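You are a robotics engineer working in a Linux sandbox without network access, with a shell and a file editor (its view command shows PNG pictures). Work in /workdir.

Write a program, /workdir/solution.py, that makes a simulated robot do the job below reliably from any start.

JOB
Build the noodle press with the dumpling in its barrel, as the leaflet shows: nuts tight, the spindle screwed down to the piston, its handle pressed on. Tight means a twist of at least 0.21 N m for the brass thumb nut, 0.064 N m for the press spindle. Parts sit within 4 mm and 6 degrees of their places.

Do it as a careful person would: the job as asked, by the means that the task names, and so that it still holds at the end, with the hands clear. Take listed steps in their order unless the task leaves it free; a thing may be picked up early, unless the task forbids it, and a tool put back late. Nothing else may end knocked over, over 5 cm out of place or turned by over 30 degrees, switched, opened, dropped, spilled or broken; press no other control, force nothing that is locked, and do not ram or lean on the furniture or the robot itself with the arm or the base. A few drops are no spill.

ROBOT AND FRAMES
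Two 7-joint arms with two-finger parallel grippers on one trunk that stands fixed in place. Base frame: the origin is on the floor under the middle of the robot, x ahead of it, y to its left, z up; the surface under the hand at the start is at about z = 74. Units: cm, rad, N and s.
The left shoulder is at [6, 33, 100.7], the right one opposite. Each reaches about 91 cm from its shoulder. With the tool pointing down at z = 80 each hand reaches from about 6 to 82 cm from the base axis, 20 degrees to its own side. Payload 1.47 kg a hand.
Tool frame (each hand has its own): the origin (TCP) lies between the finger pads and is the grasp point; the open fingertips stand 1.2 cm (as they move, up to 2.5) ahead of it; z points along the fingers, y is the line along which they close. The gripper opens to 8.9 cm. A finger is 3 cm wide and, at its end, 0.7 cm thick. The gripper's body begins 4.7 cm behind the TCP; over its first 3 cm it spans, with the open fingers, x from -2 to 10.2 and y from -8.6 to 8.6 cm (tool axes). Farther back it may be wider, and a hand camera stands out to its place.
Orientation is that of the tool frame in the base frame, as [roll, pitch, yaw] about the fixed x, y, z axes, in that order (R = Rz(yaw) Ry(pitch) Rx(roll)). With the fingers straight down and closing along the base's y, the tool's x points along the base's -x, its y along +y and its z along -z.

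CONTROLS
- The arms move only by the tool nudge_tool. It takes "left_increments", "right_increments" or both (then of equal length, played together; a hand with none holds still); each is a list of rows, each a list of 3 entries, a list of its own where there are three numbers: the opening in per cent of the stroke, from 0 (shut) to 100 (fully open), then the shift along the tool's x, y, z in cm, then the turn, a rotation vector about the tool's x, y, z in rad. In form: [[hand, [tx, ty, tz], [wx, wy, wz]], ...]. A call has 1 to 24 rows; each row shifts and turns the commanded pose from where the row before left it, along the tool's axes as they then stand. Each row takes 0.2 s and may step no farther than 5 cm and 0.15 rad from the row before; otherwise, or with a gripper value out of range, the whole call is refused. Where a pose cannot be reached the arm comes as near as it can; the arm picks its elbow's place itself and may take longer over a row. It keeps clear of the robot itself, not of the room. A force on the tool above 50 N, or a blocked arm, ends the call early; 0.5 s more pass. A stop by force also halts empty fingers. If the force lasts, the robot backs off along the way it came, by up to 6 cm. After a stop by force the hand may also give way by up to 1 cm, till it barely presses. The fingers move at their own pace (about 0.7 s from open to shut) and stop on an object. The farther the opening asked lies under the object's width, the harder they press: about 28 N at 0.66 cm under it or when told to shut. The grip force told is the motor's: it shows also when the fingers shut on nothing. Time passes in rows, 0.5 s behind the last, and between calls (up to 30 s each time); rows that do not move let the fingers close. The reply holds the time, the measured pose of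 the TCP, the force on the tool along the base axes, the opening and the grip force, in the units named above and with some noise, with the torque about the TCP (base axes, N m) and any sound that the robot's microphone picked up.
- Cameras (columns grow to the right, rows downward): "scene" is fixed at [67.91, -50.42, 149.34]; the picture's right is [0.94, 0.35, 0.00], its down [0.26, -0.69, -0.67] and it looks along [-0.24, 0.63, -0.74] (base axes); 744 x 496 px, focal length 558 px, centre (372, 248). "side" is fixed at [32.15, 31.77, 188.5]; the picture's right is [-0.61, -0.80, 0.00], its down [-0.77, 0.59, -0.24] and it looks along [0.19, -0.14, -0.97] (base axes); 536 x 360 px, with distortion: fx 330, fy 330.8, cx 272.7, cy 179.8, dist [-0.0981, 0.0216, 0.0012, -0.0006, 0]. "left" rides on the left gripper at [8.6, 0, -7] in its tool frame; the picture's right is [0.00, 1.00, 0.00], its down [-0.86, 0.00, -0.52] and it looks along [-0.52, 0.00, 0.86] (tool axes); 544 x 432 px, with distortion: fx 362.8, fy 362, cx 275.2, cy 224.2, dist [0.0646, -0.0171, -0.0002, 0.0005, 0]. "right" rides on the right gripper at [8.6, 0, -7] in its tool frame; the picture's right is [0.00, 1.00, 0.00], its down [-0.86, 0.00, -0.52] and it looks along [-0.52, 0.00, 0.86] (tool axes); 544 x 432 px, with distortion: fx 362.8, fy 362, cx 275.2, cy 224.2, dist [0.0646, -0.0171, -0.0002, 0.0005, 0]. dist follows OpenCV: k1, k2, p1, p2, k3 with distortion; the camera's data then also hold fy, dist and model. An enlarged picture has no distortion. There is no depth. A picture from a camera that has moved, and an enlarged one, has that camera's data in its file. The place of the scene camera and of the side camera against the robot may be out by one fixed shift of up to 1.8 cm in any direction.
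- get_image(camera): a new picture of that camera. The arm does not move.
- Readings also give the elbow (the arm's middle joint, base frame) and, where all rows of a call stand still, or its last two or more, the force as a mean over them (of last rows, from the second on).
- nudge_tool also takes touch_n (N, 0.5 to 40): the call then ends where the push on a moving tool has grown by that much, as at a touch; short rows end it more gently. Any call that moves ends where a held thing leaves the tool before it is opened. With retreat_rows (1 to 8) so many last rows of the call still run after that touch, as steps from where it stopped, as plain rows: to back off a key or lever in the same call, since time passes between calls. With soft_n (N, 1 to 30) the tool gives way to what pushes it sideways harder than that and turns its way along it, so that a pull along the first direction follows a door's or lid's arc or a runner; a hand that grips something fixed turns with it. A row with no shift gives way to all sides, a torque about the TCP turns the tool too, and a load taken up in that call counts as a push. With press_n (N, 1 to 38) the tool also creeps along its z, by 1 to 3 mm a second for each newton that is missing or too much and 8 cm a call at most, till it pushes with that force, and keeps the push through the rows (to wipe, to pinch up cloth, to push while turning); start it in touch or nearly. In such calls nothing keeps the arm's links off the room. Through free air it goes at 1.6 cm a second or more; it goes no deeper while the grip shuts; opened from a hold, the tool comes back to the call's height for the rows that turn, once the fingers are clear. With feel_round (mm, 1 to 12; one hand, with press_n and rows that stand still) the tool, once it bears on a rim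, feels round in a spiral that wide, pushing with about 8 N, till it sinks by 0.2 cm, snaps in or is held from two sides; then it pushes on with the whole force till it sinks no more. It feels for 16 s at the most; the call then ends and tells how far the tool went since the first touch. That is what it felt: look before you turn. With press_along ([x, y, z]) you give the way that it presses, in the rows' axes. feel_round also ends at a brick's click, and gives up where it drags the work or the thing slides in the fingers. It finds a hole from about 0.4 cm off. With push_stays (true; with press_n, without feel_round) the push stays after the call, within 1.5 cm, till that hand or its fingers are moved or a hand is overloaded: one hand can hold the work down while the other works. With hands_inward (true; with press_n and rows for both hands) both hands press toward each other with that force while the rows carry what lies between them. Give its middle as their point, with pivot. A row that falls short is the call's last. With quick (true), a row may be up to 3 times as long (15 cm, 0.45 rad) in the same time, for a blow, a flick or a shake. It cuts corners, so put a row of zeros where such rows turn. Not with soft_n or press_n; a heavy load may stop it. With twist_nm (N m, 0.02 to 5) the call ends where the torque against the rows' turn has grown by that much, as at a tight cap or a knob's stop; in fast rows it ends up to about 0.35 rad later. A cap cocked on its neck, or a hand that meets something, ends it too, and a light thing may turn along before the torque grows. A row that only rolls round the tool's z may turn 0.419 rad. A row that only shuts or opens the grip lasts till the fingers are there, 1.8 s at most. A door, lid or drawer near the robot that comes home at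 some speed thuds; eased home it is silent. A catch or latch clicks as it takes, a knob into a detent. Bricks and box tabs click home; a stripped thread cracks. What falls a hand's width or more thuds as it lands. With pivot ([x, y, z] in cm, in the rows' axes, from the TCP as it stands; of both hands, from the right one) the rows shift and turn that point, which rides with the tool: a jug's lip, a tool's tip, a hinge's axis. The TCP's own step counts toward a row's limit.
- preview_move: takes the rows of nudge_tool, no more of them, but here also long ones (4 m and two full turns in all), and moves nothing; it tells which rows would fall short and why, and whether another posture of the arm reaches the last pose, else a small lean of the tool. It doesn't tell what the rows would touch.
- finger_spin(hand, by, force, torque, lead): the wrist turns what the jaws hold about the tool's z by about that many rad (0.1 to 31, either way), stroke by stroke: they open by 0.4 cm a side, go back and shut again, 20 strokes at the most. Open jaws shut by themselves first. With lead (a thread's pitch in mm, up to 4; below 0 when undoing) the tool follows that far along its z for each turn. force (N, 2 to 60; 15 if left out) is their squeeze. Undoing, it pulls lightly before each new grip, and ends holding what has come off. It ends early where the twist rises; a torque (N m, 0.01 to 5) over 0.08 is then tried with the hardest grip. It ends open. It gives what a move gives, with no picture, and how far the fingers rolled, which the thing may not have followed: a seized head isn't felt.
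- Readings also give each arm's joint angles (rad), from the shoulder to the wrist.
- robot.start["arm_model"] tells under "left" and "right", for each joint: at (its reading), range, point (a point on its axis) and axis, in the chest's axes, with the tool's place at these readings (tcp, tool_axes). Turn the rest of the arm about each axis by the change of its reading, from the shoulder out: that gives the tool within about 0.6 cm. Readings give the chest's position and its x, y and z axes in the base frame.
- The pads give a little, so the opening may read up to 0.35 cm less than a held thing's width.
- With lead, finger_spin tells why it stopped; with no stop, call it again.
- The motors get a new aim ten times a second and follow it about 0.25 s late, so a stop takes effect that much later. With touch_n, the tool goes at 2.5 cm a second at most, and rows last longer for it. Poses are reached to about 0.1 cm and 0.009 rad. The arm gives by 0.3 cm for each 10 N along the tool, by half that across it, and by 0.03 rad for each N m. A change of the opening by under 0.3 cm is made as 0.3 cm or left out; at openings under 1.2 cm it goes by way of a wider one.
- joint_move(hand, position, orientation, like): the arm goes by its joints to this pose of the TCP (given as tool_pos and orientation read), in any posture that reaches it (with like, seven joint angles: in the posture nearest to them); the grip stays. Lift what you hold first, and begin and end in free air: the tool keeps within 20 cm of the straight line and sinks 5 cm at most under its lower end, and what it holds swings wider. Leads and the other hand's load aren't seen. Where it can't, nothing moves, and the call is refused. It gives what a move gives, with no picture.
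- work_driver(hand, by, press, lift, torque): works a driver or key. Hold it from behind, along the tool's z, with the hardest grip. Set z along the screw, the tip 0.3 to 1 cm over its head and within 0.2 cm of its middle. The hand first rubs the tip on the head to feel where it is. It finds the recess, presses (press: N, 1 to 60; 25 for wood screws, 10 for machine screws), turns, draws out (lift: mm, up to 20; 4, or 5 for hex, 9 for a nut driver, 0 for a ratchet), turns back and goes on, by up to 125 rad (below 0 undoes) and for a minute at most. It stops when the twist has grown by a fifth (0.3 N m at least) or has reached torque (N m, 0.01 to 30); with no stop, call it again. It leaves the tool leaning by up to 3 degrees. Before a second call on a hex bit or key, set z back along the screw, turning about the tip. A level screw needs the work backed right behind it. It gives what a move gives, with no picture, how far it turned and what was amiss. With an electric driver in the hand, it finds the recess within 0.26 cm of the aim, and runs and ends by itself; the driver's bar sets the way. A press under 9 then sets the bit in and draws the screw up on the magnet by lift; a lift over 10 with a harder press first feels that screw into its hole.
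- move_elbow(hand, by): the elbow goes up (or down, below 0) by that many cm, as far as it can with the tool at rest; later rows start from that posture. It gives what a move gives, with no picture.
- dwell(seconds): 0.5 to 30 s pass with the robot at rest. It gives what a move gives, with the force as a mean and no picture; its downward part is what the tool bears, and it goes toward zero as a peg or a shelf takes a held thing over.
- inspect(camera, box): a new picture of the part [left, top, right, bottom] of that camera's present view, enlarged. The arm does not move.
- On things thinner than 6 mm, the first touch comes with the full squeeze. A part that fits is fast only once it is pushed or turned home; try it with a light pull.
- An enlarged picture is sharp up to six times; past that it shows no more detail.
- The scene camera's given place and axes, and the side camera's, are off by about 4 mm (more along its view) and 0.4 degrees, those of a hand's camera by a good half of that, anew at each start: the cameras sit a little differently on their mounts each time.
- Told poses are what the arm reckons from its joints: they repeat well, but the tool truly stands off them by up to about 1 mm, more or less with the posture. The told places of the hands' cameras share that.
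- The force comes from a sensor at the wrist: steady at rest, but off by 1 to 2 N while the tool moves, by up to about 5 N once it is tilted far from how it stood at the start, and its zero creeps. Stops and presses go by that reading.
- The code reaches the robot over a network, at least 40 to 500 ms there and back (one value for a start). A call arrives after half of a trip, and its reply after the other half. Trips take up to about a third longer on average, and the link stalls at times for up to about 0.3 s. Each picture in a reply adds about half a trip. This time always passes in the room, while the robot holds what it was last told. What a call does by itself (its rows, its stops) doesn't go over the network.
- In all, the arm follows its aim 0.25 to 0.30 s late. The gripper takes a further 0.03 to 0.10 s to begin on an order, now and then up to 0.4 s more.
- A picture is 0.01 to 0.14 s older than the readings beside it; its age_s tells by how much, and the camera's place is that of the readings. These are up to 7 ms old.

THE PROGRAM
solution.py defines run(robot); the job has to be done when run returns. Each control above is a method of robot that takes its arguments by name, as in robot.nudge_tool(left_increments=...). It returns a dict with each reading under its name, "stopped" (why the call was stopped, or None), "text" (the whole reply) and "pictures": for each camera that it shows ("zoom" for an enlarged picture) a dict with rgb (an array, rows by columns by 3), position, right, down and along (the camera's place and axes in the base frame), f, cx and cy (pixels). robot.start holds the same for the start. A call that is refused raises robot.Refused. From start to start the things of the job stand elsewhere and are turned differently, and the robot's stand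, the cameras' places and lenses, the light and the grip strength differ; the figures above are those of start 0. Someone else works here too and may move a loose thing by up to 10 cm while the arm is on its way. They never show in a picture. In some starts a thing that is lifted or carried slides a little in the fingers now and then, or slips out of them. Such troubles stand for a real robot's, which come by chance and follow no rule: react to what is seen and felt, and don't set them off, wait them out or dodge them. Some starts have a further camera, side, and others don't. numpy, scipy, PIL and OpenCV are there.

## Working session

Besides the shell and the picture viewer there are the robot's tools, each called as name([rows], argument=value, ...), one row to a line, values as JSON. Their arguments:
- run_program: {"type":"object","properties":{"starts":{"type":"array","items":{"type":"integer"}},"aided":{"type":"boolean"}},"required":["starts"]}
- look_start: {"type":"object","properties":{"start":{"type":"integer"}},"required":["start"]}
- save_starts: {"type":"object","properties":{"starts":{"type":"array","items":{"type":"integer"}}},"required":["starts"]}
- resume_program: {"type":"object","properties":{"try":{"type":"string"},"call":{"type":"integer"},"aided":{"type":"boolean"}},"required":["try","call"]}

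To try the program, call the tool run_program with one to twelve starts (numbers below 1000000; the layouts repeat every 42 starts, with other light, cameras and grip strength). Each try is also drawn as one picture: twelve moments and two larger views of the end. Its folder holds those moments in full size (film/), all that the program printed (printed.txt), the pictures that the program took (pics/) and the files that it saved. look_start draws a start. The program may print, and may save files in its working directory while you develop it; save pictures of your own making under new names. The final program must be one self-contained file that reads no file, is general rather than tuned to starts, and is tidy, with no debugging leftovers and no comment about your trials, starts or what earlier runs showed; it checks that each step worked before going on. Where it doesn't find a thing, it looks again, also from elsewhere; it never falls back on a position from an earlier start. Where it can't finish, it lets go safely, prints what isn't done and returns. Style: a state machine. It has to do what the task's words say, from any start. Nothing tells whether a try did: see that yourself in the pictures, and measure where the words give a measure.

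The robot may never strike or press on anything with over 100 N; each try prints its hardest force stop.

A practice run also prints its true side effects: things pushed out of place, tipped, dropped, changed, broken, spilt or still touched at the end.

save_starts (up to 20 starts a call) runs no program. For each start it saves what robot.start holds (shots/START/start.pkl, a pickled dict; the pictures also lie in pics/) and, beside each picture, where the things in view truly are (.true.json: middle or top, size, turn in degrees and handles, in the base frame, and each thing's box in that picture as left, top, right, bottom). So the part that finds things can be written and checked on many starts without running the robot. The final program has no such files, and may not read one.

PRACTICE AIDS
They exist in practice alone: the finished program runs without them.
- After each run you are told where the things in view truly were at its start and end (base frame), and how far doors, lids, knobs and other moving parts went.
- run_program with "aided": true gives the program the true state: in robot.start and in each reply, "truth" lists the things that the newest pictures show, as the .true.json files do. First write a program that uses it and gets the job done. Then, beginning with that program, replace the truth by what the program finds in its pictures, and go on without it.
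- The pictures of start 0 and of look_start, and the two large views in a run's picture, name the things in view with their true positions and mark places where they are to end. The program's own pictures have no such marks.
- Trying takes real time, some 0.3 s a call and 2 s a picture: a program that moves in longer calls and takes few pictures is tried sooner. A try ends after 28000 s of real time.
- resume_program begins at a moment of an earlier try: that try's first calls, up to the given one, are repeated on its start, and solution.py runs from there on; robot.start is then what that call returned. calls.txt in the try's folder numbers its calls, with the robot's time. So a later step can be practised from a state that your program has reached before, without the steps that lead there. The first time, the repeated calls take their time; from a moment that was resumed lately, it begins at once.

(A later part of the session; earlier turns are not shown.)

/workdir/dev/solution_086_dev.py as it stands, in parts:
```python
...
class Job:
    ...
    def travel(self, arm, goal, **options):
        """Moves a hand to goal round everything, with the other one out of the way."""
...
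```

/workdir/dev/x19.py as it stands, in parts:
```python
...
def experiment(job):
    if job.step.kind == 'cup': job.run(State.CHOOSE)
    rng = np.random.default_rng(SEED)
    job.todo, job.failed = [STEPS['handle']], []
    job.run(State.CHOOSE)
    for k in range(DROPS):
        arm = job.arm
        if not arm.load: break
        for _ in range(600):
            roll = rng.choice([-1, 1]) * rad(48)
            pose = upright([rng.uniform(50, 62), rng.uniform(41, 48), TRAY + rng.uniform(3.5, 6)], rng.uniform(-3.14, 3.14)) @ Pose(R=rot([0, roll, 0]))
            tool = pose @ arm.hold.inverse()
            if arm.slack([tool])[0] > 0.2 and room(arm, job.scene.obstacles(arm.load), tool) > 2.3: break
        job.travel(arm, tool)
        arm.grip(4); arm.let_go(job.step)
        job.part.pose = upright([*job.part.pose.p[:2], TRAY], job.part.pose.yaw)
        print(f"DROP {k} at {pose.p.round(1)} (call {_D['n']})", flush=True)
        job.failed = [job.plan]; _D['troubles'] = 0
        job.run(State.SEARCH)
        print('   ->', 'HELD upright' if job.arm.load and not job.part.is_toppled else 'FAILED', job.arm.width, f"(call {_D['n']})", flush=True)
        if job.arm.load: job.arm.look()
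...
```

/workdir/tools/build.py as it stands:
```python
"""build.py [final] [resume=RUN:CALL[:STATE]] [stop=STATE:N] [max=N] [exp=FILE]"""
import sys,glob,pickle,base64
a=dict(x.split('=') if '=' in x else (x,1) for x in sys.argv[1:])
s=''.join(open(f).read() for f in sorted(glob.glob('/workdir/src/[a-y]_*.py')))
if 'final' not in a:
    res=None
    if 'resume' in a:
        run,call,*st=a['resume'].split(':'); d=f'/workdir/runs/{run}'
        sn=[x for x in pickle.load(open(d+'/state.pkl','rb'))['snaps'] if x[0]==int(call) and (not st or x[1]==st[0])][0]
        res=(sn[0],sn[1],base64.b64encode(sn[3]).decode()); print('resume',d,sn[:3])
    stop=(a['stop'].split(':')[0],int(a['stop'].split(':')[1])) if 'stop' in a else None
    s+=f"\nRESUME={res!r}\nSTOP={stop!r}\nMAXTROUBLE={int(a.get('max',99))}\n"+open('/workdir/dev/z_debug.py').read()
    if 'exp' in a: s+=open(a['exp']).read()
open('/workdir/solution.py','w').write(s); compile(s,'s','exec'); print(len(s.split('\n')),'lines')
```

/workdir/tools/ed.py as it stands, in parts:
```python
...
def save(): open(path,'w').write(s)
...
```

resume_program(try="077_start184", call=140, aided=true)

```text
start 184: the program ran to its end; ended at 618 s after 98 calls; force stops 0; side effects: none; picture: runs/087_start184/film.png
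truly, at the start (base frame, cm): cast iron press foot middle [59.1, 20.2, 75.6], turned -91.0 degrees; catch dish middle [50.7, 40.0, 75.2], turned -90.0 degrees; three-cornered plate middle [52.0, 60.5, 74.8], turned -90.0 degrees; three-armed yoke middle [67.5, 60.5, 75.4], turned -90.0 degrees; press leg middle [72.2, 1.5, 84.4], turned -90.0 degrees; brass sleeve middle [62.7, 1.5, 79.1], turned -90.0 degrees; press leg middle [72.2, -6.0, 84.4], turned -90.0 degrees; brass sleeve middle [62.7, -6.0, 79.1], turned -90.0 degrees; press leg middle [72.2, -13.5, 84.4], turned -90.0 degrees; brass sleeve middle [62.7, -13.5, 79.1], turned -90.0 degrees; holed die cup middle [61.7, 39.0, 75.6], turned -90.0 degrees; press barrel middle [62.7, -23.0, 77.5], turned -90.0 degrees; rice dumpling middle [48.7, -23.0, 76.1], turned -90.0 degrees; press piston middle [54.2, -13.5, 77.0], turned -90.0 degrees; brass thumb nut middle [47.2, 1.5, 75.1], turned -90.0 degrees; brass thumb nut middle [47.2, -6.0, 75.1], turned -90.0 degrees
truly, at the end (base frame, cm): cast iron press foot middle [59.1, 20.2, 75.6], turned -91.0 degrees; catch dish middle [59.1, 20.1, 76.2], turned -77.0 degrees; three-cornered plate middle [60.9, 20.1, 83.6], turned -91.0 degrees; three-armed yoke middle [67.5, 60.5, 75.4], turned -90.0 degrees; press leg middle [66.3, 20.0, 85.4], turned -91.0 degrees; brass sleeve middle [62.7, 1.5, 79.1], turned -90.0 degrees; press leg middle [55.6, 26.5, 85.4], turned 27.0 degrees; brass sleeve middle [62.7, -6.0, 79.1], turned -90.0 degrees; press leg middle [55.3, 14.0, 85.4], turned -31.0 degrees; brass sleeve middle [62.7, -13.5, 79.1], turned -90.0 degrees; holed die cup middle [59.1, 20.2, 84.4], turned 133.0 degrees; press barrel middle [62.7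, -23.0, 77.5], turned -90.0 degrees; rice dumpling middle [48.7, -23.0, 76.1], turned -90.0 degrees; press piston middle [54.2, -13.5, 77.0], turned -90.0 degrees; brass thumb nut middle [47.2, 1.5, 75.1], turned -90.0 degrees; brass thumb nut middle [47.2, -6.0, 75.1], turned -90.0 degrees
  long seat cup (call 160)
DROP 0 at [61.4 42.  80.3] (call 175)
     sightings span 16 (11 s): [(np.float64(0.14), [65.5, 26.3, 76.4], 90, 24), (np.float64(0.13), [69.2, 35.2, 75.4], 90, -61), (np.float64(0.09), [56.7, 30.9, 75.2], 0, 0)]
     sightings span 26 (12 s): [(np.float64(0.03), [40.4, 31.2, 75.2], 0, 0), (np.float64(0.02), [35.7, 49.9, 75.0], 90, 121), (np.float64(-0.02), [35.7, 45.3, 75.0], 90, 127)]
     sightings span 26 (11 s): [(np.float64(0.04), [66.4, 15.5, 76.4], 90, -20), (np.float64(0.03), [68.6, 14.7, 75.0], 90, 161)]
     sightings span 26 (11 s): [(np.float64(0.08), [74.6, 47.1, 75.4], 90, -16)]
  (call 205, SEARCH)
handle: it is nowhere to be seen
     sightings span 16 (9 s): [(np.float64(0.13), [69.2, 35.2, 75.4], 90, -46), (np.float64(0.12), [73.5, 33.6, 75.4], 90, 100), (np.float64(0.12), [65.5, 26.3, 76.4], 90, 23)]
     sightings span 26 (11 s): [(np.float64(0.06), [40.6, 31.6, 75.2], 0, 0), (np.float64(0.06), [35.3, 49.2, 75.0], 90, 134)]
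     sightings span 26 (11 s): [(np.float64(0.11), [52.6, 14.2, 76.4], 90, -167), (np.float64(0.05), [66.4, 15.3, 76.4], 90, -19)]
     sightings span 26 (11 s): [(np.float64(0.09), [74.8, 0.6, 75.8], 166, -6), (np.float64(0.05), [75.3, 0.0, 75.4], 90, 9), (np.float64(-0.02), [37.1, 43.2, 75.0], 90, -141)]
  (call 238, SEARCH)
   -> FAILED 8.89 (call 238)
```

View /workdir/runs/087_start184/film.png

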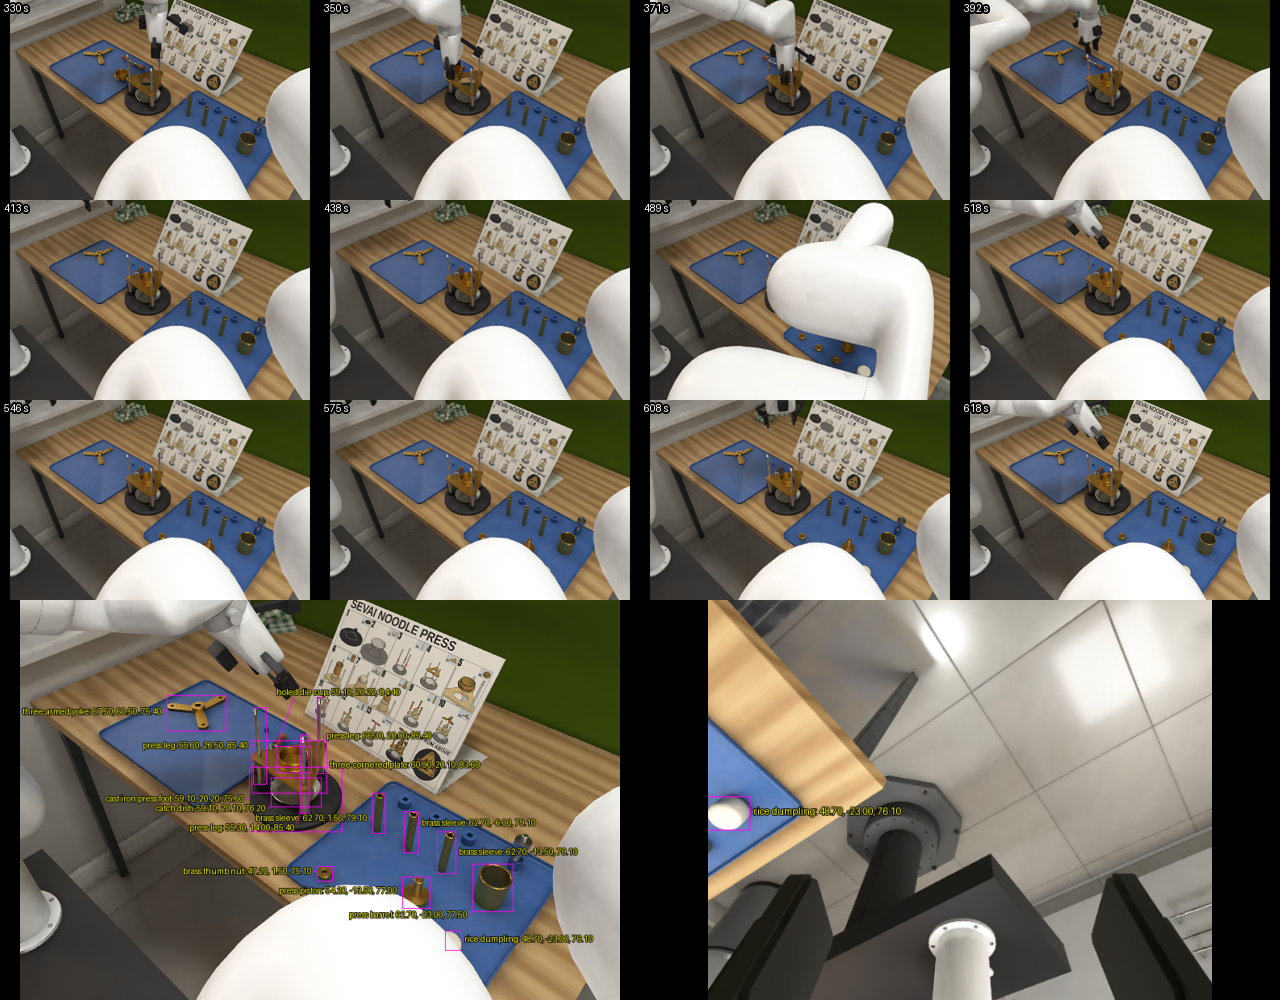

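```bash
cd /workdir && ls runs/087_start184/pics/*.png | sed -n 9,20p && python3 - <<'E'
import glob,numpy as np
from PIL import Image
f=sorted(glob.glob('/workdir/runs/087_start184/pics/*.png'))[9:15]
a=[np.array(Image.open(x).convert('RGB')) for x in f]
Image.fromarray(np.vstack([np.hstack(a[:3]),np.hstack(a[3:])])).save('/tmp/o1.png')
E
```

```text
runs/087_start184/pics/206_left.png
runs/087_start184/pics/216_left.png
runs/087_start184/pics/218_left.png
runs/087_start184/pics/220_left.png
runs/087_start184/pics/224_left.png
runs/087_start184/pics/226_left.png
runs/087_start184/pics/228_left.png
runs/087_start184/pics/233_right.png
runs/087_start184/pics/235_right.png
runs/087_start184/pics/237_right.png
runs/087_start184/pics/242_left.png
runs/087_start184/pics/244_left.png
```

View /tmp/o1.png

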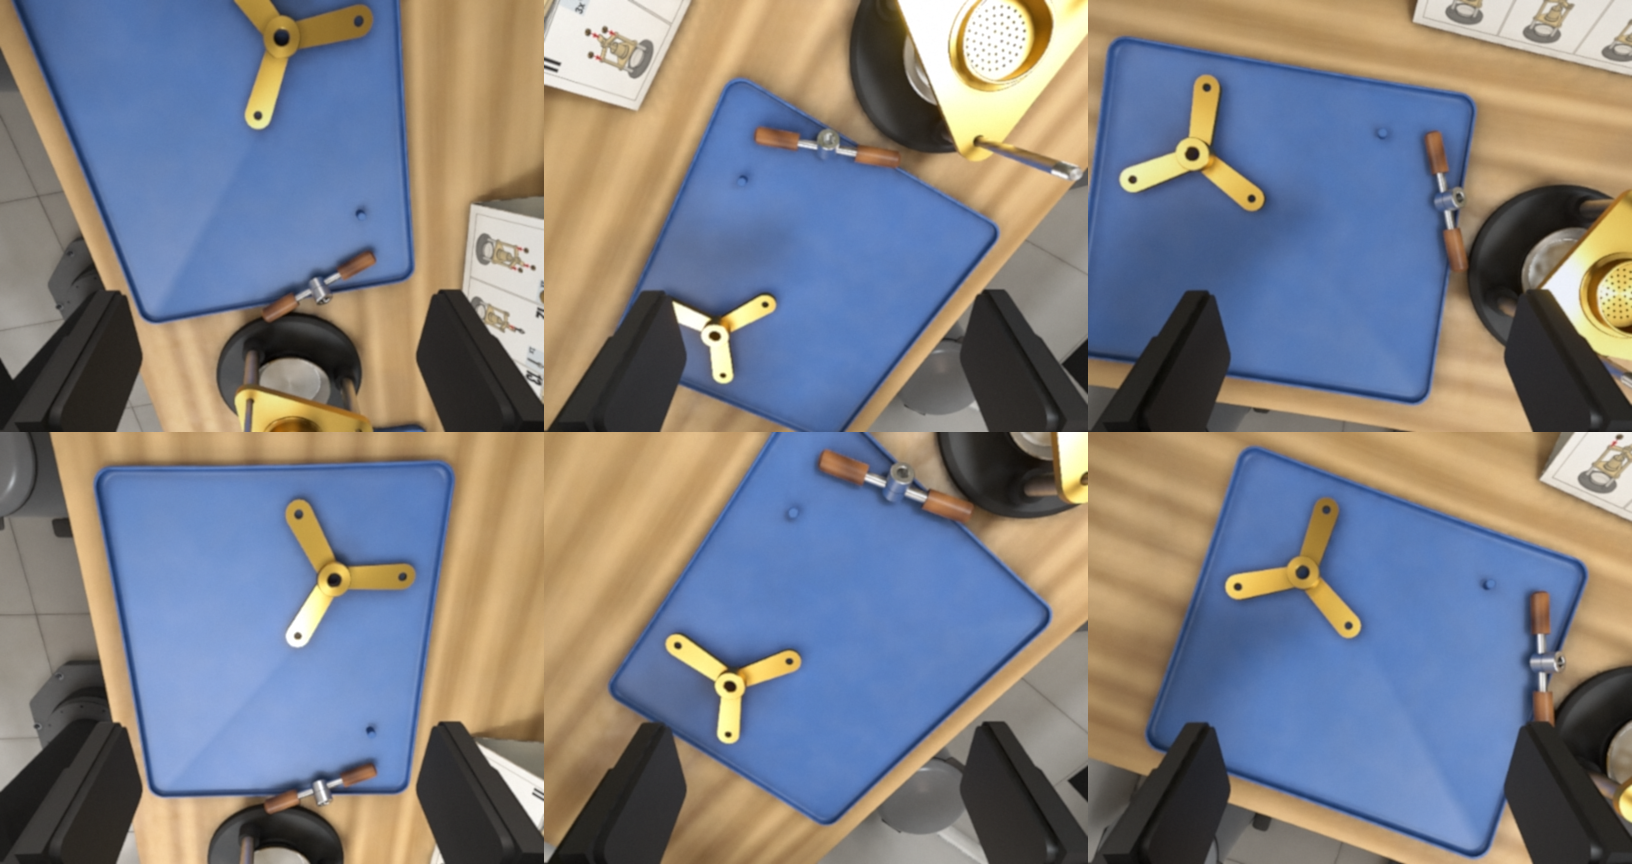

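```bash
cd /workdir && python3 - <<'E'
p='dev/x19.py'; s=open(p).read()
s=s.replace("        job.travel(arm, tool)\n","        if k == 0: continue\n        job.travel(arm, tool)\n")
open('dev/x20.py','w').write(s)
E
python3 tools/build.py resume=077_start184:140:CHOOSE exp=dev/x20.py max=1
```

```text
resume /workdir/runs/077_start184 (140, 'CHOOSE', 'cup')
2113 lines
```

resume_program(try="077_start184", call=140, aided=true)

```text
start 184: the program ran to its end; ended at 546 s after 86 calls; force stops 0; side effects: none; picture: runs/088_start184/film.png
truly, at the start (base frame, cm): cast iron press foot middle [59.1, 20.2, 75.6], turned -91.0 degrees; catch dish middle [50.7, 40.0, 75.2], turned -90.0 degrees; three-cornered plate middle [52.0, 60.5, 74.8], turned -90.0 degrees; three-armed yoke middle [67.5, 60.5, 75.4], turned -90.0 degrees; press leg middle [72.2, 1.5, 84.4], turned -90.0 degrees; brass sleeve middle [62.7, 1.5, 79.1], turned -90.0 degrees; press leg middle [72.2, -6.0, 84.4], turned -90.0 degrees; brass sleeve middle [62.7, -6.0, 79.1], turned -90.0 degrees; press leg middle [72.2, -13.5, 84.4], turned -90.0 degrees; brass sleeve middle [62.7, -13.5, 79.1], turned -90.0 degrees; holed die cup middle [61.7, 39.0, 75.6], turned -90.0 degrees; press barrel middle [62.7, -23.0, 77.5], turned -90.0 degrees; rice dumpling middle [48.7, -23.0, 76.1], turned -90.0 degrees; press piston middle [54.2, -13.5, 77.0], turned -90.0 degrees; brass thumb nut middle [47.2, 1.5, 75.1], turned -90.0 degrees; brass thumb nut middle [47.2, -6.0, 75.1], turned -90.0 degrees
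truly, at the end (base frame, cm): cast iron press foot middle [59.1, 20.2, 75.6], turned -91.0 degrees; catch dish middle [59.1, 20.1, 76.2], turned -77.0 degrees; three-cornered plate middle [60.9, 20.1, 83.6], turned -91.0 degrees; three-armed yoke middle [67.5, 60.5, 75.4], turned -90.0 degrees; press leg middle [66.3, 20.0, 85.4], turned -91.0 degrees; brass sleeve middle [62.7, 1.5, 79.1], turned -90.0 degrees; press leg middle [55.6, 26.5, 85.4], turned 27.0 degrees; brass sleeve middle [62.7, -6.0, 79.1], turned -90.0 degrees; press leg middle [55.3, 14.0, 85.4], turned -31.0 degrees; brass sleeve middle [62.7, -13.5, 79.1], turned -90.0 degrees; holed die cup middle [59.1, 20.1, 84.4], turned 117.0 degrees; press barrel middle [62.7, -23.0, 77.5], turned -90.0 degrees; rice dumpling middle [48.7, -23.0, 76.1], turned -90.0 degrees; press piston middle [54.2, -13.5, 77.0], turned -90.0 degrees; brass thumb nut middle [47.2, 1.5, 75.1], turned -90.0 degrees; brass thumb nut middle [47.2, -6.0, 75.1], turned -90.0 degrees
  (call 149, ALIGN)
cup: the left hand fell short: stopped in row 5 (left hand): the held thing left the tool; the commanded pose is now the measured one
     sightings span 16 (15 s): [(np.float64(0.85), [61.2, 37.7, 75.6], 180, 0), (np.float64(0.83), [61.2, 37.7, 75.6], 0, 0), (np.float64(0.58), [61.3, 37.7, 75.1], 166, -55)]
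     sightings span 3 (8 s): [(np.float64(0.88), [61.2, 37.8, 75.6], 0, 0), (np.float64(0.65), [61.2, 37.7, 75.6], 180, 0), (np.float64(0.52), [61.5, 38.0, 75.5], 154, -138)]
DROP 1 at [53.6 44.2 78.2] (call 193)
     sightings span 16 (12 s): [(np.float64(0.5), [56.8, 42.1, 75.8], 166, -31), (np.float64(0.39), [56.5, 42.3, 75.4], 90, -31), (np.float64(0.38), [56.6, 42.2, 75.6], 0, 0)]
     sightings span 3 (10 s): [(np.float64(0.55), [56.8, 42.1, 75.8], 166, -32), (np.float64(0.43), [56.6, 42.3, 75.4], 90, -32), (np.float64(0.24), [56.6, 42.3, 75.6], 0, 0)]
   put down at [54.9 41.8 75.5] tilt 96 (call 218)
  (call 226, GRASP)
handle: it is not in the fingers
  return _methods._mean(a, axis=axis, dtype=dtype,
  ret = ret.dtype.type(ret / rcount)
Traceback (most recent call last):
  File "solution.py", line 2061, in run
    if 'experiment' in _G: return experiment(job)
                                  ~~~~~~~~~~^^^^^
  File "solution.py", line 2109, in experiment
    job.run(State.SEARCH)
    ~~~~~~~^^^^^^^^^^^^^^
  File "solution.py", line 1351, in run
    state = self.enter(state)
  File "solution.py", line 2041, in _enter
    nxt = _enter0(self, state)
  File "solution.py", line 1363, in enter
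    return getattr(self, state.name.lower())()
           ~~~~~~~~~~~~~~~~~~~~~~~~~~~~~~~~~^^
  File "solution.py", line 1839, in recover
    over = arm.load and norm((part.pose.p - scene.place(step).p)[:2]) < 1.5
                                            ~~~~~~~~~~~^^^^^^
  File "solution.py", line 1051, in place
    return upright([*middle[:2], foot.p[2] + step.seat], yaw)
                     ~~~~~~^^^^
IndexError: invalid index to scalar variable.
```

```bash
cd /workdir && tail -22 runs/088_start184/calls.txt | cut -c1-220; python3 - <<'E'
import glob,numpy as np,pickle
from PIL import Image
f=sorted(glob.glob('/workdir/runs/088_start184/pics/*.png'))[-5:]
print(f)
a=[np.array(Image.open(x).convert('RGB')) for x in f]
g=sorted(glob.glob('/workdir/runs/088_start184/film/*'))
print(g)
a.append(np.array(Image.open('/workdir/runs/088_start184/film.png').convert('RGB').crop((20,600,564,1032))))
Image.fromarray(np.vstack([np.hstack(a[:3]),np.hstack(a[3:])])).save('/tmp/o1.png')
E
ls runs/088_start184
```

```text
205 496.8 s get_image
206 508.4 s nudge_tool
207 512.6 s nudge_tool
208 512.9 s get_image
209 514.5 s nudge_tool
210 514.8 s get_image
211 517.8 s nudge_tool
212 519.0 s nudge_tool
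213 520.7 s nudge_tool
214 525.1 s nudge_tool
215 525.4 s get_image
216 526.6 s nudge_tool
217 531.3 s nudge_tool
218 533.5 s nudge_tool
219 534.6 s nudge_tool
220 537.6 s nudge_tool
221 537.8 s get_image
222 539.5 s nudge_tool
223 539.7 s get_image
224 542.9 s nudge_tool
225 544.1 s nudge_tool
226 545.9 s nudge_tool
['/workdir/runs/088_start184/pics/249_left.png', '/workdir/runs/088_start184/pics/251_left.png', '/workdir/runs/088_start184/pics/256_left.png', '/workdir/runs/088_start184/pics/263_left.png', '/workdir/runs/088_start184/pics/265_left.png']
['/workdir/runs/088_start184/film/00_330s.png', '/workdir/runs/088_start184/film/01_349s.png', '/workdir/runs/088_start184/film/02_376s.png', '/workdir/runs/088_start184/film/03_376s.png', '/workdir/runs/088_start184/film/04_398s.png', '/workdir/runs/088_start184/film/05_420s.png', '/workdir/runs/088_start184/film/06_447s.png', '/workdir/runs/088_start184/film/07_472s.png', '/workdir/runs/088_start184/film/08_508s.png', '/workdir/runs/088_start184/film/09_508s.png', '/workdir/runs/088_start184/film/10_538s.png', '/workdir/runs/088_start184/film/11_546s.png']
calls.txt
film
film.png
log.txt
pics
printed.txt
solution.py
state.pkl
```

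View /tmp/o1.png

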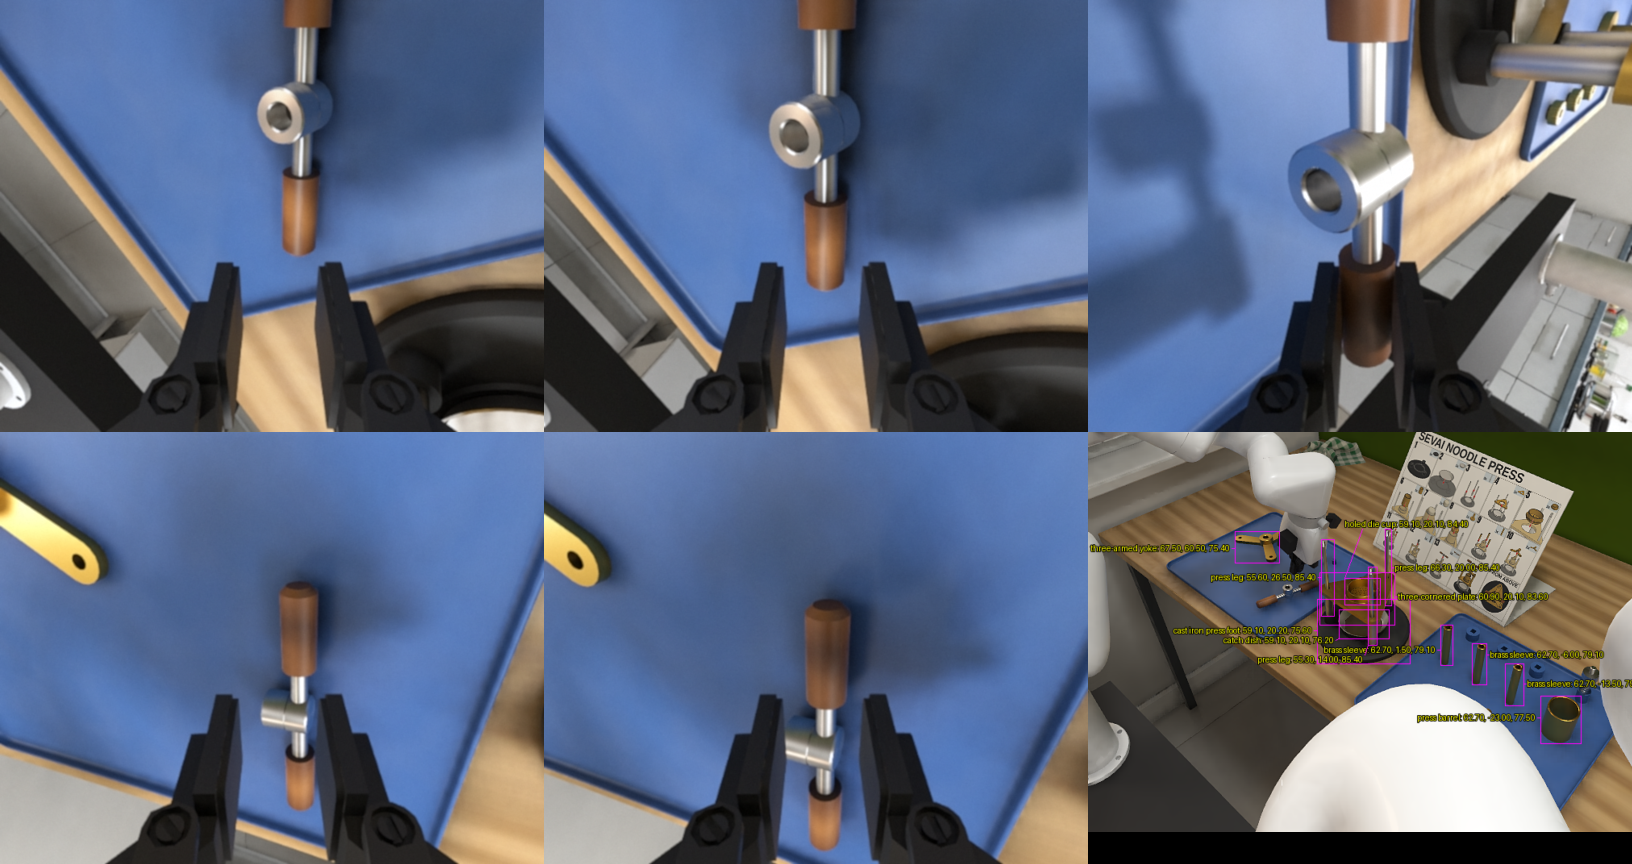

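```bash
cd /workdir && python3 tools/build.py final && cp solution.py dev/final_089.py && rm -rf dev/src_089 && cp -r src dev/src_089 && diff dev/final_083.py solution.py; grep -n -i "truth\|debug\|pickle\|open(" solution.py; awk 'length>120' solution.py | wc -l; python3 -c "import solution; print('ok')"; grep -n "def place" -A22 src/e_plan.py; grep -n "def guides" -A14 src/e_plan.py
```

```text
1964 lines
368c368
<     Step("handle", "spindle", 25.5, 1.2, 2.2, 4.0, 0.9, (0, 10, -10, 20, -20), pushes=(19, 19)),
---
>     Step("handle", "spindle", 25.5, 1.2, 2.2, 4.0, 0.9, (0, 10, -10, 20, -20), pushes=(19, 19), falls=(90, 166)),
374a375,376
> # The bar of a handle that lies on its side is in the way at the hub, so it is taken by a wooden grip.
> LYING_HANDLE = replace(STEPS["handle"], width=1.56, opening=2.6)
1172a1175,1182
> def grip_grasps(step, lying, turn):
>     """The ways to hold a lying handle by a grip, such that the hand can roll it up by turn degrees."""
>     for facing, end in itertools.product((90, 270), (-4.8, 4.8)):
>         R = rot([0, rad(0.28 * turn), 0]) @ tool_axes(rad(facing))
>         tool = Pose(lying([0, end, 1.75]) + (0.35 - fingertip(step.width)) * R[:, 2], R)
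>         yield 0.0, Grasp(lying.inverse() @ tool, 0, 0.0, (facing, end), step.back)
> 
> 
1245,1246c1255,1258
<     lying, (tip, spins) = part.shape.resting(tilt), (90, around) if tilt > 2.8 else (70, [0.0])
<     part.pose = Pose(part.pose.p, rot(heading(part.pose.R[:, 2]) * UP) @ lying.R)
---
>     lying, is_round = part.shape.resting(tilt), step is not LYING_HANDLE
>     tip, spins = (90, around) if is_round and tilt > 2.8 else (70, [0.0])
>     if is_round:
>         part.pose = Pose(part.pose.p, rot(heading(part.pose.R[:, 2]) * UP) @ lying.R)
1249c1261,1262
<     handy = min(side_grasps(step, lying, tip), key=first)[1]
---
>     holds = functools.partial(side_grasps if is_round else grip_grasps, step, lying)
>     handy = min(holds(tip), key=first)[1]
1252c1265
<         for arm, (cost, put) in itertools.product(arms, side_grasps(step, lying, turn)):
---
>         for arm, (cost, put) in itertools.product(arms, holds(turn)):
1469c1482
<         self.todo[0] = STEPS[self.step.kind]
---
>         self.todo[0] = LYING_HANDLE if self.part.kind == "handle" and self.part.is_toppled else STEPS[self.part.kind]
0
ok
63:    def place(self, step):
64-        """Where the step's next part is let go."""
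65-        foot, guides = self.press[0].pose, self.guides(step)
66-        middle, yaw = np.mean([guide.top for guide in guides], 0), foot.yaw
67-        if step.kind == "leg":
68-            taken = [round(heading(foot.local(leg.pose.p)) / THIRD) % 3 for leg in self.built("leg")]
69-            socket = min({0, 1, 2}.difference(taken))
70-            middle, yaw = foot(CORNERS[socket]), yaw + socket * THIRD
71-        elif len(guides) == 3:
72-            yaw += np.mean([wrap(heading(leg.top - middle) - yaw, THIRD) for leg in guides])
73-        return upright([*middle[:2], foot.p[2] + step.seat], yaw)
74-
75-    def aims(self, step):
76-        """The points of the guides that the step's next part meets first."""
77-        points = np.concatenate([guide.skin for guide in self.guides(step)])
78-        gaps = SHAPES[step.kind].distance((self.place(step) + step.entry * UP).local(points))
79-        return points[gaps < gaps.min() + 0.5] + 0.1 * UP
80-
81-    def spots(self, part):
82-        """Free places on the trays where a part can be put down, nearest to the press first."""
83-        places = np.concatenate([tray.pose(grid((0, 0), tray.half - part.shape.radius - 2, 2.5, TRAY).reshape(-1, 3))
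84-                                 for tray in self.trays])
85-        for body in self.bodies:
58:    def guides(self, step):
59-        """The bodies that the step's next part goes on or in."""
60-        guides, number = self.built(step.guide), len(self.built(step.kind))
61-        return guides[number:number + 1] if len(guides) == step.count else guides
62-
63-    def place(self, step):
64-        """Where the step's next part is let go."""
65-        foot, guides = self.press[0].pose, self.guides(step)
66-        middle, yaw = np.mean([guide.top for guide in guides], 0), foot.yaw
67-        if step.kind == "leg":
68-            taken = [round(heading(foot.local(leg.pose.p)) / THIRD) % 3 for leg in self.built("leg")]
69-            socket = min({0, 1, 2}.difference(taken))
70-            middle, yaw = foot(CORNERS[socket]), yaw + socket * THIRD
71-        elif len(guides) == 3:
72-            yaw += np.mean([wrap(heading(leg.top - middle) - yaw, THIRD) for leg in guides])
```

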